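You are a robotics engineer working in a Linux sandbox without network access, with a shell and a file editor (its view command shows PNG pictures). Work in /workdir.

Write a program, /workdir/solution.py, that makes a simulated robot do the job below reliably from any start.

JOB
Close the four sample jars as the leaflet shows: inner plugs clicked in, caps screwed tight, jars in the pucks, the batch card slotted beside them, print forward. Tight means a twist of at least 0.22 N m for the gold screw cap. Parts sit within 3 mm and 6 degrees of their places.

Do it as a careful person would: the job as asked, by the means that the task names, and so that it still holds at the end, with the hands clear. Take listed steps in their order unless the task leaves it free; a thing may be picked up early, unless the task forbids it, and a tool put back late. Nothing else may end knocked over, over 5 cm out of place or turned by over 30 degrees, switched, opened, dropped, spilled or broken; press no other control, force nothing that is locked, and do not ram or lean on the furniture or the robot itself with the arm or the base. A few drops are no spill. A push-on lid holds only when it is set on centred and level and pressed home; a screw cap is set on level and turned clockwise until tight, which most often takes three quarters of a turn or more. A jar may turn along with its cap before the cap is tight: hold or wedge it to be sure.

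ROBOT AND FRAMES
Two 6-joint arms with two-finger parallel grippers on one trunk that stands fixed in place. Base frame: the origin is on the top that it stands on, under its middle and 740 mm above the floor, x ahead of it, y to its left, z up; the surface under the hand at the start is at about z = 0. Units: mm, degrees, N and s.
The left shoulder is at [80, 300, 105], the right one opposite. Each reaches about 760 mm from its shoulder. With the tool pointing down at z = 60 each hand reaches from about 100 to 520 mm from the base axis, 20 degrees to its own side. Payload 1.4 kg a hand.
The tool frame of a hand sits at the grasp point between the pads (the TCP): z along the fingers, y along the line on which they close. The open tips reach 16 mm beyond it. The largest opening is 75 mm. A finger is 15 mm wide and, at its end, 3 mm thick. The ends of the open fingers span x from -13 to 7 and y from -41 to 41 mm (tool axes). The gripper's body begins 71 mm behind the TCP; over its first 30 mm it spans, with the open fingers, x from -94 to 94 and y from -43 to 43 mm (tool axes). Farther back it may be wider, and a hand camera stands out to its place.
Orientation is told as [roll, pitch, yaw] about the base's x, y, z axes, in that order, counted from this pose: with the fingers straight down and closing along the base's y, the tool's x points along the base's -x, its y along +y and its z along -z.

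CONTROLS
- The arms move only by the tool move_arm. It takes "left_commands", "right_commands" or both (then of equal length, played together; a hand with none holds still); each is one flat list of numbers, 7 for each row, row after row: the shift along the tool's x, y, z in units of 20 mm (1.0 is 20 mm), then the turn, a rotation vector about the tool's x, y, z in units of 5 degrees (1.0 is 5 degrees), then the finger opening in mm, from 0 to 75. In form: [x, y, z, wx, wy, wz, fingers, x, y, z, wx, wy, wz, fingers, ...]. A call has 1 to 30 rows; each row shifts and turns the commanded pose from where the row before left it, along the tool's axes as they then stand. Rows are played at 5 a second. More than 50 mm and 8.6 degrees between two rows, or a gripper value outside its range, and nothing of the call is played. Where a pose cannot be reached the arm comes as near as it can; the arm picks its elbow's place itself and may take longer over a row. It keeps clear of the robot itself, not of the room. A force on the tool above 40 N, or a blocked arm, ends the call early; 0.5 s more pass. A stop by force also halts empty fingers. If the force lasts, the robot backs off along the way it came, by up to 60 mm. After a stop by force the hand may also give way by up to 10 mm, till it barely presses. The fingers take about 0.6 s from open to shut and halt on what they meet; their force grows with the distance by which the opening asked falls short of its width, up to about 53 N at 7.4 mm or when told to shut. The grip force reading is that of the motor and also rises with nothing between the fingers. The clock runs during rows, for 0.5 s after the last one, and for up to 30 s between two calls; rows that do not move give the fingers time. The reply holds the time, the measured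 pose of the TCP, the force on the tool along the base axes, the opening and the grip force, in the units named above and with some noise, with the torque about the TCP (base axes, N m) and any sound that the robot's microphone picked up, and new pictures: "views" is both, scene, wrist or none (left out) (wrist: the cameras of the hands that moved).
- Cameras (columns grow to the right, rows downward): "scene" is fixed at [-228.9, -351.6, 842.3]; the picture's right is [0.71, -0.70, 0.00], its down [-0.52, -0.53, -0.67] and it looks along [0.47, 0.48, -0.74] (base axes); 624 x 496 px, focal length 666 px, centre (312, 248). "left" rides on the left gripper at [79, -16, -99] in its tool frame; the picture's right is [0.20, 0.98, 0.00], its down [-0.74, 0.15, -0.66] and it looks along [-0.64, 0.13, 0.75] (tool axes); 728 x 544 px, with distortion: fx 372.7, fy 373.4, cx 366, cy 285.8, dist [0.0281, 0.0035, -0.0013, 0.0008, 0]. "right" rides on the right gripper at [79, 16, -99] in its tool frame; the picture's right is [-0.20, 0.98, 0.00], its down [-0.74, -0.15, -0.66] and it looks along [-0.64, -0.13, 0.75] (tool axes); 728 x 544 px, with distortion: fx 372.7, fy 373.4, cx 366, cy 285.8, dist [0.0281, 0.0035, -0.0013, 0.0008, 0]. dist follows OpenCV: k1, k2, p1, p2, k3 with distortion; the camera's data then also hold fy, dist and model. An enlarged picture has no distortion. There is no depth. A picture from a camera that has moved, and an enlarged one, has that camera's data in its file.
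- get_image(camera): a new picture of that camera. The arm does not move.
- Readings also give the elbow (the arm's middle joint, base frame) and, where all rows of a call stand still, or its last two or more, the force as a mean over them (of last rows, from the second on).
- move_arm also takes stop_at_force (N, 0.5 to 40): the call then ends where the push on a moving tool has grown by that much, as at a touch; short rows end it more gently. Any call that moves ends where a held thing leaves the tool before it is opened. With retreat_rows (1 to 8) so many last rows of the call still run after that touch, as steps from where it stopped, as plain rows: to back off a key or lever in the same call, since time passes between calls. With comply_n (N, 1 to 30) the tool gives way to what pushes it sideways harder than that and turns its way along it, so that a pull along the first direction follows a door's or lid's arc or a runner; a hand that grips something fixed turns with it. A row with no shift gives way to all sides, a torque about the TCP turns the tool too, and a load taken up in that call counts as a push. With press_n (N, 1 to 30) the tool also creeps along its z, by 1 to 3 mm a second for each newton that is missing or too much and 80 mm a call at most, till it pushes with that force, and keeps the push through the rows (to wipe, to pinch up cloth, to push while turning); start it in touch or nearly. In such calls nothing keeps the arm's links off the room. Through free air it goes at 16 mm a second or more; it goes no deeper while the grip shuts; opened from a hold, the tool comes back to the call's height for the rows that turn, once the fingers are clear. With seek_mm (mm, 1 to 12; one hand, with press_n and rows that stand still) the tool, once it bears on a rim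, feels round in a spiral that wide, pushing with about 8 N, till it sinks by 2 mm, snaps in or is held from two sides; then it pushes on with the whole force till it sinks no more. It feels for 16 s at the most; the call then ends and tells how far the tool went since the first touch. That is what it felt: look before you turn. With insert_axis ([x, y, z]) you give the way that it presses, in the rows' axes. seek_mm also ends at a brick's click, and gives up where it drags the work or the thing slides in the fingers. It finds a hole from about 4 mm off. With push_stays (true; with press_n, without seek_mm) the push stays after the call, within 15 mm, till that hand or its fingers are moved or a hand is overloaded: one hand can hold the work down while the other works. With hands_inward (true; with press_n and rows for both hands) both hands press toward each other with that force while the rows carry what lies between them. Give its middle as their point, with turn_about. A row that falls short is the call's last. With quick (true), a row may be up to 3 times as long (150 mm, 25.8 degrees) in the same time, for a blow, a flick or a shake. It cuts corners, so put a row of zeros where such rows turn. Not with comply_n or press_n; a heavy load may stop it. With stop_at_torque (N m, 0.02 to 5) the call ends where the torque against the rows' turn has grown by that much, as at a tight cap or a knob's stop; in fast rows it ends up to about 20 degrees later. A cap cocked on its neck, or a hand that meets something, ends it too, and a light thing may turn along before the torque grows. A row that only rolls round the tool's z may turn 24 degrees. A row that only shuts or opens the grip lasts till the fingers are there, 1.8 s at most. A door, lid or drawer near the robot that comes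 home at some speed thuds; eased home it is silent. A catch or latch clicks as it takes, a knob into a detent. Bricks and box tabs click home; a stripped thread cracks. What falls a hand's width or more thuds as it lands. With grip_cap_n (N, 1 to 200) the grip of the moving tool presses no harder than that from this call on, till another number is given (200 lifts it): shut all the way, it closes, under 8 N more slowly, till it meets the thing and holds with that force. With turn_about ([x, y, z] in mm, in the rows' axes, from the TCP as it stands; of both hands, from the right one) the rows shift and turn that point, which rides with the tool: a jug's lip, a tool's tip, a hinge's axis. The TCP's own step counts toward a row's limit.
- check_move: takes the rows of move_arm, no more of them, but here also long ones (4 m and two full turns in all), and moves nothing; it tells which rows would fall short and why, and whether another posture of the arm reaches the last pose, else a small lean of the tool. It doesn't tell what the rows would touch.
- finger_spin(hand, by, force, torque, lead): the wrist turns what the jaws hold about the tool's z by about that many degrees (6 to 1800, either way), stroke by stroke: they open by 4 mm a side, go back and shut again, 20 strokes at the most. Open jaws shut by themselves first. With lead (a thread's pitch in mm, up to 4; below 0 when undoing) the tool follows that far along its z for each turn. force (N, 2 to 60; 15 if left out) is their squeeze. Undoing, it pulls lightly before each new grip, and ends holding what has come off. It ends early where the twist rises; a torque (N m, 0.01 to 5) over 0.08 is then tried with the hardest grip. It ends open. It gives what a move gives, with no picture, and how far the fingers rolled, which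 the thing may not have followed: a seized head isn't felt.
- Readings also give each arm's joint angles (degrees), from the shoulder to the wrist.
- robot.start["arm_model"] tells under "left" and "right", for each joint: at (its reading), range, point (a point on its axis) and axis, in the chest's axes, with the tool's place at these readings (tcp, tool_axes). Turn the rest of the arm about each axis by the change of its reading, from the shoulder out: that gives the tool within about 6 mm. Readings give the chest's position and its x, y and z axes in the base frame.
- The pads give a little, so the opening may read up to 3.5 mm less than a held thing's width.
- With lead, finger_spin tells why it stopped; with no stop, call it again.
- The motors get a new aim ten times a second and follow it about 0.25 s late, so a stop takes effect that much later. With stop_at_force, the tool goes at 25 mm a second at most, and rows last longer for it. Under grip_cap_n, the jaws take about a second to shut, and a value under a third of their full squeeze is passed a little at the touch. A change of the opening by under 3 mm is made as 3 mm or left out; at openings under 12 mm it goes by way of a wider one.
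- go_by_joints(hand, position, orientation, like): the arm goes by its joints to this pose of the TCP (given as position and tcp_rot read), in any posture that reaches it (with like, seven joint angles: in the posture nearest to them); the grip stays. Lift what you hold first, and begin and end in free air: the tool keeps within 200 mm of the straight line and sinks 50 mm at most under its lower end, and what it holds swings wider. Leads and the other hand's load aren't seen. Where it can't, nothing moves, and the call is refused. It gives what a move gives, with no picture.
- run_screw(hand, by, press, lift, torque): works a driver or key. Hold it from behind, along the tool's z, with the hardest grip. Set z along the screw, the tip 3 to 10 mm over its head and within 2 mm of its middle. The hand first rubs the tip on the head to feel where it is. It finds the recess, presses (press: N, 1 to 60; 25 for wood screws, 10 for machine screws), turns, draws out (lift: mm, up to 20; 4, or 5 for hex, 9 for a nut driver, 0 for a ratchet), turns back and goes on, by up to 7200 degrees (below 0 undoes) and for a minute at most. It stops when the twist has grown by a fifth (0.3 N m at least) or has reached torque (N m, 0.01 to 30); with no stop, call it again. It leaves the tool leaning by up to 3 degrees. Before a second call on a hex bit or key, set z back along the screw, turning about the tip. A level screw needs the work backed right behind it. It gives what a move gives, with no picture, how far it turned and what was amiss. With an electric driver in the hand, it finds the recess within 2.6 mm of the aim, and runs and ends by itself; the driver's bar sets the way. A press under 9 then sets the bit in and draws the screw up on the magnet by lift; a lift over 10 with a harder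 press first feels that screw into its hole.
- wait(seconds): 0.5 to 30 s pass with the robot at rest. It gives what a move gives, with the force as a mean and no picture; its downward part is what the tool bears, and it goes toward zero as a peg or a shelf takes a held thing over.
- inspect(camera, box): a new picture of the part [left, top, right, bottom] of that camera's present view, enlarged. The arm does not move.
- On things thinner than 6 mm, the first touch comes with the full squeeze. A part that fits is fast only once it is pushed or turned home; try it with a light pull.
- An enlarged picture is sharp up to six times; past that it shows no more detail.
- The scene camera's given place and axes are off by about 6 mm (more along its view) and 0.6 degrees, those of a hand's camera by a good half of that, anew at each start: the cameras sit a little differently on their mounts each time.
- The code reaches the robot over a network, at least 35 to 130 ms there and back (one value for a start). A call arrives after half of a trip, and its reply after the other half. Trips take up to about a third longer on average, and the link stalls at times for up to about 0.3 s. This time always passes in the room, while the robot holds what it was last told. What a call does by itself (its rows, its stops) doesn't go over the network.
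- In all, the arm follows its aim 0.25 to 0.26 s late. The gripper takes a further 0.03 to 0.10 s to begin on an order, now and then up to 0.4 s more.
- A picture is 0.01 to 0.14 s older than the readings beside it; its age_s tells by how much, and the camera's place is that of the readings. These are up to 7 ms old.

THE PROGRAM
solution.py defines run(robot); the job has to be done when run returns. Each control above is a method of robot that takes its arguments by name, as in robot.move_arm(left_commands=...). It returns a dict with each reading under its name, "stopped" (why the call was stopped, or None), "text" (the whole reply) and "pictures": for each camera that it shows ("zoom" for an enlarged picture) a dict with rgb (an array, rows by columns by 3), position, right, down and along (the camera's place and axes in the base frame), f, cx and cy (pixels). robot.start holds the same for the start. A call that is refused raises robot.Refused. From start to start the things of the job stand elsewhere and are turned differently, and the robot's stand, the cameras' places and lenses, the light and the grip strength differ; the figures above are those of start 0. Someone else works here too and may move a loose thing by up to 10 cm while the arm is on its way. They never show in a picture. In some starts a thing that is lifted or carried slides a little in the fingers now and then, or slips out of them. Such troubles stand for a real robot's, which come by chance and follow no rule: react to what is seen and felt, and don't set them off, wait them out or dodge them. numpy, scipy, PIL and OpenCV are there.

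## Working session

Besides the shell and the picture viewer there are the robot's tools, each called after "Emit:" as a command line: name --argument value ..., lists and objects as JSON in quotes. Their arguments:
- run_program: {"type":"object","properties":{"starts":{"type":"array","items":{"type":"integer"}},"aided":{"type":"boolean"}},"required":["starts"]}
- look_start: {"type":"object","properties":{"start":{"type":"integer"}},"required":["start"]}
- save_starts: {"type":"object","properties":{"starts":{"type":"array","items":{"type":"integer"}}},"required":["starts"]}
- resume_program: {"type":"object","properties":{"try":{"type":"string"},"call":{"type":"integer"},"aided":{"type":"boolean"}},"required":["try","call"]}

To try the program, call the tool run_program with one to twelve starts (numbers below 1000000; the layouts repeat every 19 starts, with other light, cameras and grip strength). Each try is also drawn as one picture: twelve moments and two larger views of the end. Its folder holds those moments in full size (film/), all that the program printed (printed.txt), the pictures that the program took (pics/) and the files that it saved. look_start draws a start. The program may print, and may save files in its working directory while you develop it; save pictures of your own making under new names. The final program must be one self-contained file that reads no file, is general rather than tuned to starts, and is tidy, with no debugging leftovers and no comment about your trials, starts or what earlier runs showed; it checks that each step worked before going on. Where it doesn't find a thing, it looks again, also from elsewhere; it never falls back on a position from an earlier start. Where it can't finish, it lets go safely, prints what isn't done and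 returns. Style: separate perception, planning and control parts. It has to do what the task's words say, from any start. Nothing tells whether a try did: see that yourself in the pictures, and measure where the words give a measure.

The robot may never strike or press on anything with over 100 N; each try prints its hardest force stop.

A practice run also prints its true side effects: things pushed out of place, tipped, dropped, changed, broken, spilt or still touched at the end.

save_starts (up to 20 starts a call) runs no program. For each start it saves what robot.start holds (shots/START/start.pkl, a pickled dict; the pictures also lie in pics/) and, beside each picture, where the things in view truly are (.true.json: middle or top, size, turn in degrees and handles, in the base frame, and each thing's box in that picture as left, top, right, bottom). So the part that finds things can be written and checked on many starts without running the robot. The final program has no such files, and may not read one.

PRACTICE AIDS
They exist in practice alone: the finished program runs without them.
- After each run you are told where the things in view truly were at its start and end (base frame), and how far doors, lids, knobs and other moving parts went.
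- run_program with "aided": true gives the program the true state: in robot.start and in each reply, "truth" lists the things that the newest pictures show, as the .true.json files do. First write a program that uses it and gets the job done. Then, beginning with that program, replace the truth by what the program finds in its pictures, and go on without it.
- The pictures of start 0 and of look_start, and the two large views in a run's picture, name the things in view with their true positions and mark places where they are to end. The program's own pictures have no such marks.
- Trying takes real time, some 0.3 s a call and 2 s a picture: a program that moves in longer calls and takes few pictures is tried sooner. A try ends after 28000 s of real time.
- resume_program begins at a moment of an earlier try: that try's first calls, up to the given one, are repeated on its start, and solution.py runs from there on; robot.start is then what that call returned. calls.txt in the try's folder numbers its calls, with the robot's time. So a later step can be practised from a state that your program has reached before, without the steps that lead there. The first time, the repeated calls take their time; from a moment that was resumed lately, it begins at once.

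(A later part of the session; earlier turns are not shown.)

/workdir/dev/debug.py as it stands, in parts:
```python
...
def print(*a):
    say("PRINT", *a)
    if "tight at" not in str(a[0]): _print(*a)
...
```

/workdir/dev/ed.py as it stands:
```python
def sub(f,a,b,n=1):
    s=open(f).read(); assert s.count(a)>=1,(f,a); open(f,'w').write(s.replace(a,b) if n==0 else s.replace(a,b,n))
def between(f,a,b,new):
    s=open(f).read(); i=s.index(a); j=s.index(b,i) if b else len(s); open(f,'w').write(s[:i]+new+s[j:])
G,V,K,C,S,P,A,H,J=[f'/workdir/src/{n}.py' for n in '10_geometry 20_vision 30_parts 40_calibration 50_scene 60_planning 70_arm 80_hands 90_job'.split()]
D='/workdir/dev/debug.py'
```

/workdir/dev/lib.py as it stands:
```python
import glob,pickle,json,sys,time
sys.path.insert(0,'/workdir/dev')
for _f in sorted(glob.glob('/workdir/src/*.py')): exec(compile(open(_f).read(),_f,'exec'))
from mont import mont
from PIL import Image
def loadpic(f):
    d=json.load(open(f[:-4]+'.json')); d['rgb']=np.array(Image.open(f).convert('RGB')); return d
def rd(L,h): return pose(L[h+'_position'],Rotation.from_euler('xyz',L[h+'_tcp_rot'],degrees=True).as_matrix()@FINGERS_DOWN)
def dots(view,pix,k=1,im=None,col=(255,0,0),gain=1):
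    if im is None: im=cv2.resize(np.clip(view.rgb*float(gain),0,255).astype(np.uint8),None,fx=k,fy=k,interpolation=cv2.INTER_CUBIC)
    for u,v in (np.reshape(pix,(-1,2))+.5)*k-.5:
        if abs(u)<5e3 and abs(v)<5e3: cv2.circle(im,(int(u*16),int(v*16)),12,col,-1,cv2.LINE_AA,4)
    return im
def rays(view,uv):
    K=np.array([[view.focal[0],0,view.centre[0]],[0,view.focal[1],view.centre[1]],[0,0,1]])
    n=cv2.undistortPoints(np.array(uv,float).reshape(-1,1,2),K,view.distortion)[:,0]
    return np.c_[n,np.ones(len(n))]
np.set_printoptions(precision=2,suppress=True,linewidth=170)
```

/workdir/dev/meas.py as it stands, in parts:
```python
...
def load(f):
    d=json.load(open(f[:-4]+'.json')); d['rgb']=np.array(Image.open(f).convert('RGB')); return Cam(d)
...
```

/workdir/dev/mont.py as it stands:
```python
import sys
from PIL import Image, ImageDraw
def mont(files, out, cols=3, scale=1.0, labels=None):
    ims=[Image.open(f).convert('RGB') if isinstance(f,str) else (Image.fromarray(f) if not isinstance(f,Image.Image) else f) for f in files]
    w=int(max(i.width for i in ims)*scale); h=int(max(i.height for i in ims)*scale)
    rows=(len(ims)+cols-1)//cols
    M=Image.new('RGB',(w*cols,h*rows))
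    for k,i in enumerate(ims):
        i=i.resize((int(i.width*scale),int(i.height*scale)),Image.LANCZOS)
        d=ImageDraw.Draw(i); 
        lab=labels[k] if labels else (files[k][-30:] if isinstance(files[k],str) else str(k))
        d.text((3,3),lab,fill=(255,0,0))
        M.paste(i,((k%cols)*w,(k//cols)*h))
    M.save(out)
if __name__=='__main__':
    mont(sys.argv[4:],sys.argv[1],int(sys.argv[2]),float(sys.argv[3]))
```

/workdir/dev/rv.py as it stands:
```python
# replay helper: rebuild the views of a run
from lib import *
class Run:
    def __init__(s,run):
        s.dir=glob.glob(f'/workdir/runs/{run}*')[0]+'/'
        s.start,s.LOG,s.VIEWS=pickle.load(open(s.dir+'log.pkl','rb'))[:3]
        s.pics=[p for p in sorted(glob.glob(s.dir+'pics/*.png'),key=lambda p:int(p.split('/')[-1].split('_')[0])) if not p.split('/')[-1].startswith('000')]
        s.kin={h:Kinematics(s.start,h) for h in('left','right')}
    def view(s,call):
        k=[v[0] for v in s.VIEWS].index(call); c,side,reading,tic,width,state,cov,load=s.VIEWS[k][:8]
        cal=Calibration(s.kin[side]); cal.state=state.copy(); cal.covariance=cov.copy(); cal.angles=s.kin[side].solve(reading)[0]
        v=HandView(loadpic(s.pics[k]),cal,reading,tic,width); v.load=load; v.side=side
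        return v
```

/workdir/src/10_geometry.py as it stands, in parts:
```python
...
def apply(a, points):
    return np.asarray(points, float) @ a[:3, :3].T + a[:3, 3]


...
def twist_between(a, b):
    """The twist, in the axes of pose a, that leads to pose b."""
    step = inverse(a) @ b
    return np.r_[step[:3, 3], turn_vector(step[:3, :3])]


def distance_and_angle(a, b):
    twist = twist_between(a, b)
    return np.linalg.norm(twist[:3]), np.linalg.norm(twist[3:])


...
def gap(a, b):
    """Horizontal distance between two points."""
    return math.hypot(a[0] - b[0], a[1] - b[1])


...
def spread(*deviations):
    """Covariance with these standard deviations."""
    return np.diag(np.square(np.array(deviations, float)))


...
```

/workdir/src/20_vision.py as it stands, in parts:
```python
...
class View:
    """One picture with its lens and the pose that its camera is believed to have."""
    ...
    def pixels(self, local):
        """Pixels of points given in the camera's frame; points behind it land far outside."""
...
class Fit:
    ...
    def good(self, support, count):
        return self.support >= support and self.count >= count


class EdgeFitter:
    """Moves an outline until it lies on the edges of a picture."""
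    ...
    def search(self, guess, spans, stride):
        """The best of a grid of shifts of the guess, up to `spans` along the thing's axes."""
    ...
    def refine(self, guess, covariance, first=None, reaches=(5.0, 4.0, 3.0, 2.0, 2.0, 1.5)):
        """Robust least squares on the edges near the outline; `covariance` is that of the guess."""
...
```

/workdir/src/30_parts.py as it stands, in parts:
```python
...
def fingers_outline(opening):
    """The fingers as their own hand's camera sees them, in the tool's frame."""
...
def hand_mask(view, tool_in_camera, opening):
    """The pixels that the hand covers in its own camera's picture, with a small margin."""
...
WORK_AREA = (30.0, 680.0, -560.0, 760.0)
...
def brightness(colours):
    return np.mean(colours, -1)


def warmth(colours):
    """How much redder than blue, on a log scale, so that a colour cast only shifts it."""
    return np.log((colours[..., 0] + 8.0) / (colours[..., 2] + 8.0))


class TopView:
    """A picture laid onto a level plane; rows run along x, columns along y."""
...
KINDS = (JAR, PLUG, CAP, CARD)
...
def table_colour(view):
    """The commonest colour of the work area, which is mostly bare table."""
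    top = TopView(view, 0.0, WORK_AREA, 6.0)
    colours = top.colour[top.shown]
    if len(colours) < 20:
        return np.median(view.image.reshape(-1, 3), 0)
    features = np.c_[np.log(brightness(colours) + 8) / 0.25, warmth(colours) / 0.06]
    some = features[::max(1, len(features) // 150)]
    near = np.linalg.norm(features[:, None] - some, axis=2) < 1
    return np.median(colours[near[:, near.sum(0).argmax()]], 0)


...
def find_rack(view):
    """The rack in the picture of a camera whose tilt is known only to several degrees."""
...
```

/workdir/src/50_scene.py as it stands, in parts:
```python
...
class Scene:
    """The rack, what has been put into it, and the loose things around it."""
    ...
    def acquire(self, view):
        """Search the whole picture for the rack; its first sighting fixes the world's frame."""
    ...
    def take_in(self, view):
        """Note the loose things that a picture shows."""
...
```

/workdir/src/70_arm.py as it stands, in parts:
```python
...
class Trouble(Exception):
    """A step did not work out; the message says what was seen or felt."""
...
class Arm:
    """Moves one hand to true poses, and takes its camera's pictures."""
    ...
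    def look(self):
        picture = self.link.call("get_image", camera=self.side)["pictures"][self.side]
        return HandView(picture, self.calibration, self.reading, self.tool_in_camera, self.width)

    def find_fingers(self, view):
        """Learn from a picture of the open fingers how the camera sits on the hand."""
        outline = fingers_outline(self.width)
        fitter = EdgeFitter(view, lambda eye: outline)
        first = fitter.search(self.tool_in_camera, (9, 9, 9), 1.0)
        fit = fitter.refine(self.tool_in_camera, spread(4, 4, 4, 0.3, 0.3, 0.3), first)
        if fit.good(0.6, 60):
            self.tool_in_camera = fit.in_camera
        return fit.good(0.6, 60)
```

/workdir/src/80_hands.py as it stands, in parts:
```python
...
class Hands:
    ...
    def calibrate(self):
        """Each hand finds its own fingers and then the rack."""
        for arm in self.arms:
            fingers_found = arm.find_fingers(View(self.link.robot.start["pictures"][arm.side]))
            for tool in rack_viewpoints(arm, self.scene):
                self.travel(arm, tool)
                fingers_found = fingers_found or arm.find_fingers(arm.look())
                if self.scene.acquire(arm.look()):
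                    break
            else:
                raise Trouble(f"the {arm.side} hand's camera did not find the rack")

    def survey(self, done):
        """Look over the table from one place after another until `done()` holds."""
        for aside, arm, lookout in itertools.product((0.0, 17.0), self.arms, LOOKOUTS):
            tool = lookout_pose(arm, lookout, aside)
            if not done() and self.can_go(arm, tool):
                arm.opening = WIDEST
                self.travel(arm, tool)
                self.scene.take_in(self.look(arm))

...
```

Emit:
save_starts --starts '[140,141,142,143,144,145,146,147,148,149,150,151,152,153,154,155,156,157,158,159]'

```text
shots/140: start.pkl, pics/000_scene.true.json, pics/000_right.true.json, pics/000_left.true.json
shots/141: start.pkl, pics/000_scene.true.json, pics/000_right.true.json, pics/000_left.true.json
shots/142: start.pkl, pics/000_scene.true.json, pics/000_right.true.json, pics/000_left.true.json
shots/143: start.pkl, pics/000_scene.true.json, pics/000_right.true.json, pics/000_left.true.json
shots/144: start.pkl, pics/000_scene.true.json, pics/000_right.true.json, pics/000_left.true.json
shots/145: start.pkl, pics/000_scene.true.json, pics/000_right.true.json, pics/000_left.true.json
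shots/146: start.pkl, pics/000_scene.true.json, pics/000_right.true.json, pics/000_left.true.json
shots/147: start.pkl, pics/000_scene.true.json, pics/000_right.true.json, pics/000_left.true.json
shots/148: start.pkl, pics/000_scene.true.json, pics/000_right.true.json, pics/000_left.true.json
shots/149: start.pkl, pics/000_scene.true.json, pics/000_right.true.json, pics/000_left.true.json
shots/150: start.pkl, pics/000_scene.true.json, pics/000_right.true.json, pics/000_left.true.json
shots/151: start.pkl, pics/000_scene.true.json, pics/000_right.true.json, pics/000_left.true.json
shots/152: start.pkl, pics/000_scene.true.json, pics/000_right.true.json, pics/000_left.true.json
shots/153: start.pkl, pics/000_scene.true.json, pics/000_right.true.json, pics/000_left.true.json
shots/154: start.pkl, pics/000_scene.true.json, pics/000_right.true.json, pics/000_left.true.json
shots/155: start.pkl, pics/000_scene.true.json, pics/000_right.true.json, pics/000_left.true.json
shots/156: start.pkl, pics/000_scene.true.json, pics/000_right.true.json, pics/000_left.true.json
shots/157: start.pkl, pics/000_scene.true.json, pics/000_right.true.json, pics/000_left.true.json
shots/158: start.pkl, pics/000_scene.true.json, pics/000_right.true.json, pics/000_left.true.json
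shots/159: start.pkl, pics/000_scene.true.json, pics/000_right.true.json, pics/000_left.true.json
```

Emit:
save_starts --starts '[160,161,162,163,164,165,166,167,168,169,170,171,172,173,174,175,176,177,178,179]'

```text
shots/160: start.pkl, pics/000_scene.true.json, pics/000_right.true.json, pics/000_left.true.json
shots/161: start.pkl, pics/000_scene.true.json, pics/000_right.true.json, pics/000_left.true.json
shots/162: start.pkl, pics/000_scene.true.json, pics/000_right.true.json, pics/000_left.true.json
shots/163: start.pkl, pics/000_scene.true.json, pics/000_right.true.json, pics/000_left.true.json
shots/164: start.pkl, pics/000_scene.true.json, pics/000_right.true.json, pics/000_left.true.json
shots/165: start.pkl, pics/000_scene.true.json, pics/000_right.true.json, pics/000_left.true.json
shots/166: start.pkl, pics/000_scene.true.json, pics/000_right.true.json, pics/000_left.true.json
shots/167: start.pkl, pics/000_scene.true.json, pics/000_right.true.json, pics/000_left.true.json
shots/168: start.pkl, pics/000_scene.true.json, pics/000_right.true.json, pics/000_left.true.json
shots/169: start.pkl, pics/000_scene.true.json, pics/000_right.true.json, pics/000_left.true.json
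shots/170: start.pkl, pics/000_scene.true.json, pics/000_right.true.json, pics/000_left.true.json
shots/171: start.pkl, pics/000_scene.true.json, pics/000_right.true.json, pics/000_left.true.json
shots/172: start.pkl, pics/000_scene.true.json, pics/000_right.true.json, pics/000_left.true.json
shots/173: start.pkl, pics/000_scene.true.json, pics/000_right.true.json, pics/000_left.true.json
shots/174: start.pkl, pics/000_scene.true.json, pics/000_right.true.json, pics/000_left.true.json
shots/175: start.pkl, pics/000_scene.true.json, pics/000_right.true.json, pics/000_left.true.json
shots/176: start.pkl, pics/000_scene.true.json, pics/000_right.true.json, pics/000_left.true.json
shots/177: start.pkl, pics/000_scene.true.json, pics/000_right.true.json, pics/000_left.true.json
shots/178: start.pkl, pics/000_scene.true.json, pics/000_right.true.json, pics/000_left.true.json
shots/179: start.pkl, pics/000_scene.true.json, pics/000_right.true.json, pics/000_left.true.json
```

Emit:
save_starts --starts '[180,181,182,183,184,185,186,187,188,189,190,191,192,193,194,195,196,197,198,199]'

```text
shots/180: start.pkl, pics/000_scene.true.json, pics/000_right.true.json, pics/000_left.true.json
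shots/181: start.pkl, pics/000_scene.true.json, pics/000_right.true.json, pics/000_left.true.json
shots/182: start.pkl, pics/000_scene.true.json, pics/000_right.true.json, pics/000_left.true.json
shots/183: start.pkl, pics/000_scene.true.json, pics/000_right.true.json, pics/000_left.true.json
shots/184: start.pkl, pics/000_scene.true.json, pics/000_right.true.json, pics/000_left.true.json
shots/185: start.pkl, pics/000_scene.true.json, pics/000_right.true.json, pics/000_left.true.json
shots/186: start.pkl, pics/000_scene.true.json, pics/000_right.true.json, pics/000_left.true.json
shots/187: start.pkl, pics/000_scene.true.json, pics/000_right.true.json, pics/000_left.true.json
shots/188: start.pkl, pics/000_scene.true.json, pics/000_right.true.json, pics/000_left.true.json
shots/189: start.pkl, pics/000_scene.true.json, pics/000_right.true.json, pics/000_left.true.json
shots/190: start.pkl, pics/000_scene.true.json, pics/000_right.true.json, pics/000_left.true.json
shots/191: start.pkl, pics/000_scene.true.json, pics/000_right.true.json, pics/000_left.true.json
shots/192: start.pkl, pics/000_scene.true.json, pics/000_right.true.json, pics/000_left.true.json
shots/193: start.pkl, pics/000_scene.true.json, pics/000_right.true.json, pics/000_left.true.json
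shots/194: start.pkl, pics/000_scene.true.json, pics/000_right.true.json, pics/000_left.true.json
shots/195: start.pkl, pics/000_scene.true.json, pics/000_right.true.json, pics/000_left.true.json
shots/196: start.pkl, pics/000_scene.true.json, pics/000_right.true.json, pics/000_left.true.json
shots/197: start.pkl, pics/000_scene.true.json, pics/000_right.true.json, pics/000_left.true.json
shots/198: start.pkl, pics/000_scene.true.json, pics/000_right.true.json, pics/000_left.true.json
shots/199: start.pkl, pics/000_scene.true.json, pics/000_right.true.json, pics/000_left.true.json
```

```bash
cd /workdir/dev && cat > t_cam.py <<'EOF'
from lib import *
import os
rows=[]
class L:
    def __init__(s,st): s.latest=st
def stats(n,st,h,pic):
    V=View(pic); arm=Arm(L(st),h); before=arm.tool_in_camera.copy(); ok=arm.find_fingers(V)
    outline=fingers_outline(arm.width); f=EdgeFitter(V,lambda e:outline).refine(arm.tool_in_camera,spread(.1,.1,.1,.1,.1,.1))
    V.hidden=hand_mask(V,arm.tool_in_camera,arm.width); T=table_colour(V)
    g=V.rgb.astype(np.float32).mean(2); noise=np.median(np.abs(cv2.Laplacian(g,-1)))
    m=np.hypot(cv2.Sobel(V.image.mean(2),-1,1,0),cv2.Sobel(V.image.mean(2),-1,0,1)); g2=cv2.GaussianBlur(V.image.mean(2),(0,0),2); m2=np.hypot(cv2.Sobel(g2,-1,1,0),cv2.Sobel(g2,-1,0,1))
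    sharp=np.percentile(m,99.5)/np.percentile(m2,99.5)
    return (n,h,brightness(T),warmth(T),np.log(T[1]/np.sqrt(T[0]*T[2])),noise,sharp,(V.rgb.max(2)>=254).mean(),f.support,f.count,*distance_and_angle(before,arm.tool_in_camera),V.focal[0],ok)
for n in list(range(100,200)):
    st=pickle.load(open(f'../shots/{n}/start.pkl','rb'))
    for h in('left','right'): rows.append(stats(n,st,h,st['pictures'][h]))
pickle.dump(rows,open('cams.pkl','wb'))
names='bright warm green noise sharp sat support count shift turn f'.split()
for k,nm in enumerate(names):
    s=sorted(rows,key=lambda r:r[k+2]); fmt=lambda r:f"{r[0]}{r[1][0]}:{r[k+2]:.2f}"
    print(nm,*map(fmt,s[:4]),'...',f'{s[100][k+2]:.2f}','...',*map(fmt,s[-4:]))
print([r[:2] for r in rows if not r[-1]])
EOF
python3 t_cam.py
```

```text
bright 177l:83.04 134l:83.77 113r:85.24 106l:91.82 ... 127.95 ... 199r:169.33 141l:179.07 196r:181.03 161l:190.21
warm 193r:-0.36 180l:-0.35 124l:-0.33 124r:-0.32 ... -0.17 ... 188l:-0.02 155l:-0.02 157l:-0.02 101r:0.01
green 129r:-0.03 138r:-0.03 197r:-0.03 109r:-0.03 ... -0.00 ... 121r:0.02 188r:0.03 124l:0.03 113l:0.03
noise 157r:1.33 159r:1.33 121r:1.33 138r:1.33 ... 2.67 ... 186r:5.00 195l:5.00 163r:5.00 121l:5.33
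sharp 196r:1.53 123r:1.55 157r:1.55 159r:1.56 ... 1.82 ... 198l:2.21 179l:2.26 103l:2.27 141l:2.28
sat 102r:0.00 104r:0.00 105r:0.00 106l:0.00 ... 0.00 ... 192r:0.07 175r:0.07 180l:0.07 154r:0.09
support 131l:0.08 114r:0.74 171r:0.75 133r:0.75 ... 0.95 ... 119r:0.98 162l:0.98 187l:0.98 182l:0.99
count 131l:10.00 114r:87.00 171r:88.00 133r:89.00 ... 112.00 ... 119r:116.00 162l:116.00 187l:116.00 182l:117.00
shift 131l:0.00 194r:0.63 168l:0.71 186r:0.72 ... 4.32 ... 127l:11.40 191l:11.75 136l:11.78 149l:16.44
turn 131l:0.00 143r:0.10 108r:0.12 136r:0.12 ... 0.44 ... 198r:0.75 130l:0.75 157l:0.81 131r:0.82
f 100l:372.70 100r:372.70 101l:372.70 101r:372.70 ... 372.70 ... 198l:372.70 198r:372.70 199l:372.70 199r:372.70
[(131, 'left')]
```

```bash
cd /workdir/dev && cat > t1.py <<'EOF'
from lib import *
class L:
    def __init__(s,st): s.latest=st
ims=[];labs=[]
for n,h in ((131,'left'),(149,'left'),(136,'left'),(114,'right'),(161,'left'),(177,'left')):
    st=pickle.load(open(f'../shots/{n}/start.pkl','rb')); V=View(st['pictures'][h]); arm=Arm(L(st),h); b=arm.tool_in_camera.copy()
    o=fingers_outline(arm.width); im=dots(V,V.pixels(apply(b,o.points)),col=(0,255,0)); ok=arm.find_fingers(V)
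    print(n,h,twist_between(b,arm.tool_in_camera),arm.width)
    ims.append(dots(V,V.pixels(apply(arm.tool_in_camera,o.points)),im=im)); labs.append(f'{n}{h}')
mont(ims,'/workdir/v/a.png',3,0.7,labs)
EOF
python3 t1.py
```

```text
131 left [0. 0. 0. 0. 0. 0.] 75.0
149 left [-6.54  5.23 14.15 -0.36 -0.06 -0.09] 74.9
136 left [-3.25  2.49 11.04 -0.23  0.39 -0.25] 75.0
114 right [ 6.15  2.49 -5.59  0.33  0.29 -0.15] 75.1
161 left [ 4.23  2.38 -1.9  -0.66  0.15  0.12] 75.0
177 left [ 2.26 -0.41 -4.73 -0.34 -0.04 -0.08] 75.0
```

View /workdir/v/a.png

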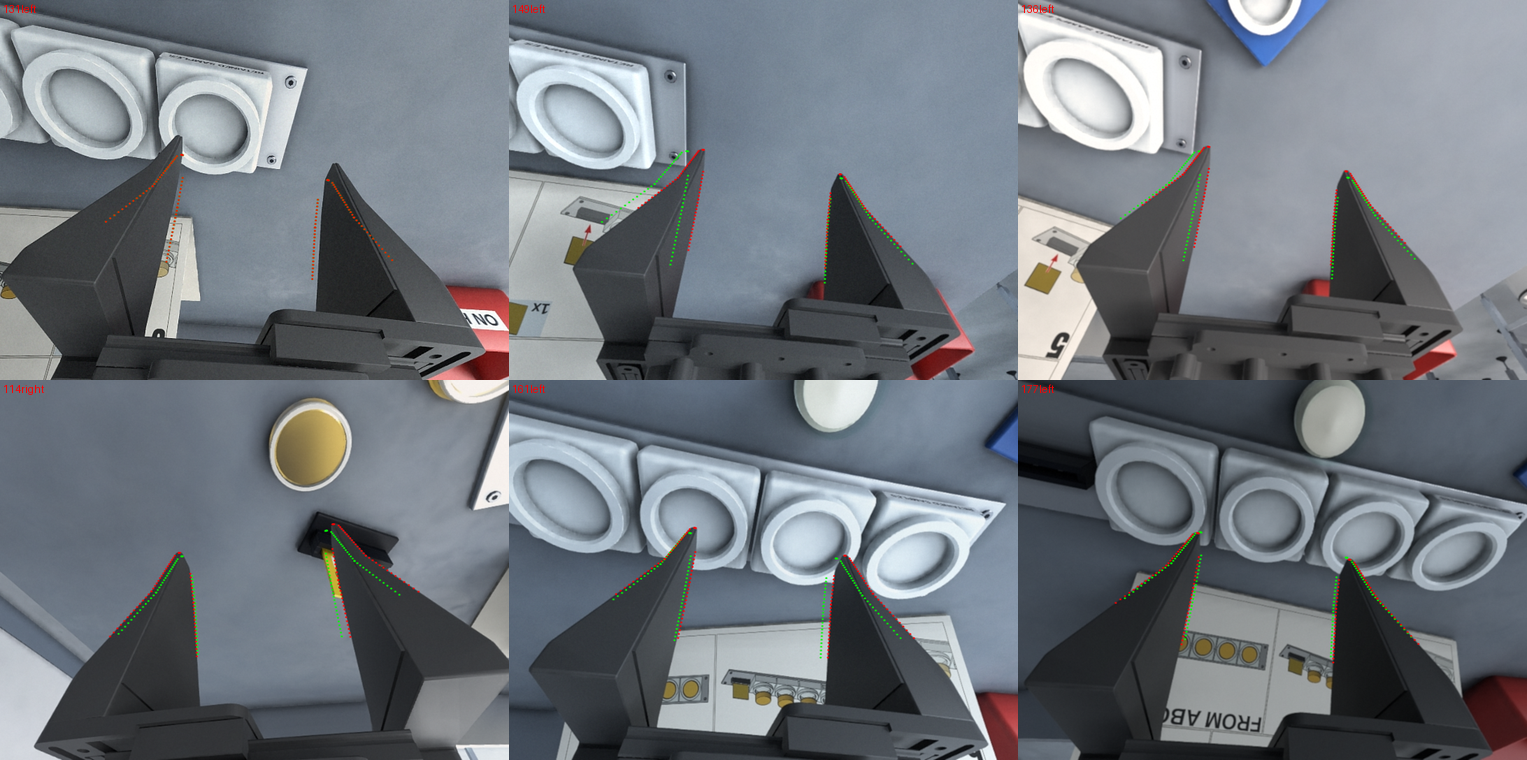

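```bash
cd /workdir/dev && cat > e1.py <<'EOF'
from ed import *
sub(A,'''        first = fitter.search(self.tool_in_camera, (9, 9, 9), 1.0)
        fit = fitter.refine(self.tool_in_camera, spread(4, 4, 4, 0.3, 0.3, 0.3), first)
''','''        first = fitter.search(fitter.search(self.tool_in_camera, (18, 15, 21), 1.5), (4, 4, 4), 1.0)
        fit = fitter.refine(self.tool_in_camera, spread(5, 5, 5, 0.3, 0.3, 0.3), first)
''')
between(H,'''                fingers_found = fingers_found or''','''    def survey''','''                fingers_found = fingers_found or arm.find_fingers(arm.look())
                if fingers_found and self.scene.acquire(arm.look()):
                    break
            else:
                raise Trouble(f"the {arm.side} hand's camera did not find the {'rack' if fingers_found else 'fingers'}")

''')
EOF
python3 e1.py; python3 t_cam.py | tail -6; cat > t1.py <<'EOF'
from rv import *
for run in ('043_start65','039_start54'):
    R=Run(run); 
    for h in ('left','right'):
        out=[np.median(np.array(Image.open(R.dir+f'pics/000_{h}.png').convert('RGB')).reshape(-1,3),0).astype(int).tolist()]
        vs=[v[0] for v in R.VIEWS if v[1]==h]
        for c in vs[:4]+vs[6::max(1,len(vs)//8)]: out.append((c,table_colour(R.view(c)).astype(int).tolist()))
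        print(run,h,*out)
EOF
python3 t1.py
```

```text
support 151r:0.17 114r:0.75 133r:0.75 171r:0.75 ... 0.95 ... 119r:0.98 162l:0.98 187l:0.98 182l:0.99
count 151r:20.00 114r:88.00 133r:89.00 171r:89.00 ... 112.00 ... 119r:116.00 162l:116.00 187l:116.00 182l:117.00
shift 151r:0.00 194r:0.63 168l:0.71 186r:0.73 ... 4.33 ... 127l:11.41 191l:11.76 136l:11.76 149l:16.45
turn 151r:0.00 143r:0.10 138r:0.15 115r:0.15 ... 0.43 ... 130l:0.75 131l:0.80 131r:0.80 157l:0.82
f 100l:372.70 100r:372.70 101l:372.70 101r:372.70 ... 372.70 ... 198l:372.70 198r:372.70 199l:372.70 199r:372.70
[(151, 'right')]
043_start65 left [116, 124, 134] (3, [87, 95, 106]) (10, [79, 86, 97]) (13, [81, 88, 99]) (16, [81, 89, 100]) (25, [97, 105, 118]) (171, [71, 77, 86]) (370, [92, 100, 112]) (760, [80, 89, 100]) (890, [72, 79, 90]) (1020, [106, 115, 127]) (1151, [115, 124, 138]) (1313, [88, 96, 107])
043_start65 right [140, 106, 94] (6, [149, 111, 98]) (41, [124, 92, 82]) (44, [156, 115, 101]) (47, [135, 100, 88]) (56, [127, 95, 84]) (217, [139, 104, 92]) (723, [119, 89, 79]) (850, [137, 102, 90]) (977, [138, 102, 90]) (1105, [124, 92, 82]) (1232, [125, 92, 81]) (1359, [126, 94, 83])
039_start54 left [150, 167, 181] (3, [140, 156, 170]) (26, [132, 148, 161]) (29, [98, 113, 126]) (32, [89, 103, 115]) (41, [132, 149, 164]) (76, [85, 98, 109]) (110, [163, 171, 169]) (188, [130, 145, 158]) (233, [202, 211, 210]) (284, [139, 154, 167]) (327, [135, 150, 163])
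039_start54 right [138, 153, 167] (6, [193, 206, 221]) (8, [191, 205, 221]) (10, [229, 233, 232]) (12, [184, 198, 213]) (18, [143, 159, 176]) (63, [161, 176, 190]) (138, [185, 198, 213]) (162, [229, 233, 232]) (395, [136, 150, 166]) (486, [161, 176, 194]) (564, [147, 162, 180]) (640, [205, 219, 233]) (678, [231, 233, 229])
```

```bash
cd /workdir/dev && cat > e1.py <<'EOF'
from ed import *
between(A,'''        first = fitter.search(fitter.search''','''        if fit.good(0.6, 60):''','''        firsts = [fitter.search(self.tool_in_camera, (span, span, span), span / 10) for span in (5.0, 10.0, 20.0)]
        fits = [fitter.refine(self.tool_in_camera, spread(5, 5, 5, 0.3, 0.3, 0.3), first) for first in firsts]
        fit = max(fits, key=lambda each: each.count)
''')
sub(K,'''    """The commonest colour of the work area, which is mostly bare table."""
    top = TopView(view, 0.0, WORK_AREA, 6.0)
    colours = top.colour[top.shown]
''','''    """The commonest colour of the work area, which is mostly bare table in front of the rack."""
    top = TopView(view, 0.0, WORK_AREA, 6.0)
    in_front = top.shown & (top.points[..., 0] < 370.0)
    colours = top.colour[in_front if in_front.sum() > 300 else top.shown]
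''')
EOF
python3 e1.py; python3 t_cam.py | tail -6 | cut -c1-150; cat > t_cast.py <<'EOF'
from rv import *
import rv
G={'same':(1,1,1),'red':(1.35,.9,.72),'blue':(.7,1,1.3),'green':(.85,1.2,.85),'magenta':(1.15,.8,1.15),'dark':(.5,.5,.5),'bright':(1.6,1.6,1.6)}
tot={g:np.zeros(6,int) for g in G}
for run in ('043_start53','043_start58','043_start64','039_start54','039_start59'):
    R=Run(run); SN=pickle.load(open(R.dir+'log.pkl','rb'))[3]; s=SN[min(SN)][1]
    for g,gain in G.items():
        rv.loadpic=lambda f:dict(loadpic(f),rgb=np.clip(loadpic(f)['rgb']*np.array(gain),0,255).astype(np.uint8))
        for k,v in enumerate([v for v in R.VIEWS if v[0]<min(SN)][:12]):
            V=R.view(v[0])
            if k<2: tot[g][5]+=find_rack(V) is not None; continue
            sc=Scene(); sc.rack=s['rack']; sc.take_in(V)
            for t in sc.things:
                if any(k2==t.kind.name and gap(p[:3,3],t.position)<25 for k2,p,q in s['things']): tot[g][KINDS.index(t.kind)]+=1
                else: tot[g][4]+=1
for g in G: print(g,'jar plug cap card false rack',tot[g])
EOF
timeout 570 python3 t_cast.py
```

```text
support 114r:0.75 171r:0.75 133r:0.75 190r:0.75 ... 0.95 ... 119r:0.98 162l:0.98 187l:0.98 182l:0.99
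count 114r:88.00 171r:88.00 133r:89.00 190r:89.00 ... 112.00 ... 119r:116.00 162l:116.00 187l:116.00 182l:117.00
shift 194r:0.63 168l:0.71 186r:0.74 132l:1.03 ... 4.33 ... 127l:11.41 191l:11.76 136l:11.79 149l:16.43
turn 143r:0.10 108r:0.13 115r:0.15 138r:0.15 ... 0.44 ... 130l:0.75 131l:0.79 157l:0.82 131r:0.82
f 100l:372.70 100r:372.70 101l:372.70 101r:372.70 ... 372.70 ... 198l:372.70 198r:372.70 199l:372.70 199r:372.70
[]
Still running in the background as job /tmp/bash_jobs.1000/10a898a2888c (pid 10008).
```

```bash
cd /workdir; cat /tmp/bash_jobs.1000/10a898a2888c/stdout | tail -30; cat /tmp/bash_jobs.1000/10a898a2888c/stderr | tail; wc -l src/*; cat build.sh
```

```text
support 114r:0.75 171r:0.75 133r:0.75 190r:0.75 ... 0.95 ... 119r:0.98 162l:0.98 187l:0.98 182l:0.99
count 114r:88.00 171r:88.00 133r:89.00 190r:89.00 ... 112.00 ... 119r:116.00 162l:116.00 187l:116.00 182l:117.00
shift 194r:0.63 168l:0.71 186r:0.74 132l:1.03 ... 4.33 ... 127l:11.41 191l:11.76 136l:11.79 149l:16.43
turn 143r:0.10 108r:0.13 115r:0.15 138r:0.15 ... 0.44 ... 130l:0.75 131l:0.79 157l:0.82 131r:0.82
f 100l:372.70 100r:372.70 101l:372.70 101r:372.70 ... 372.70 ... 198l:372.70 198r:372.70 199l:372.70 199r:372.70
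[]
  184 src/10_geometry.py
  188 src/20_vision.py
  384 src/30_parts.py
  128 src/40_calibration.py
  128 src/50_scene.py
  282 src/60_planning.py
  190 src/70_arm.py
  295 src/80_hands.py
  253 src/90_job.py
 2032 total
#!/bin/sh
# usage: sh build.sh [extra files appended for experiments]
cd /workdir && cat src/*.py "$@" > solution.py && python3 -c "import ast;ast.parse(open('solution.py').read())" && wc -l solution.py
```

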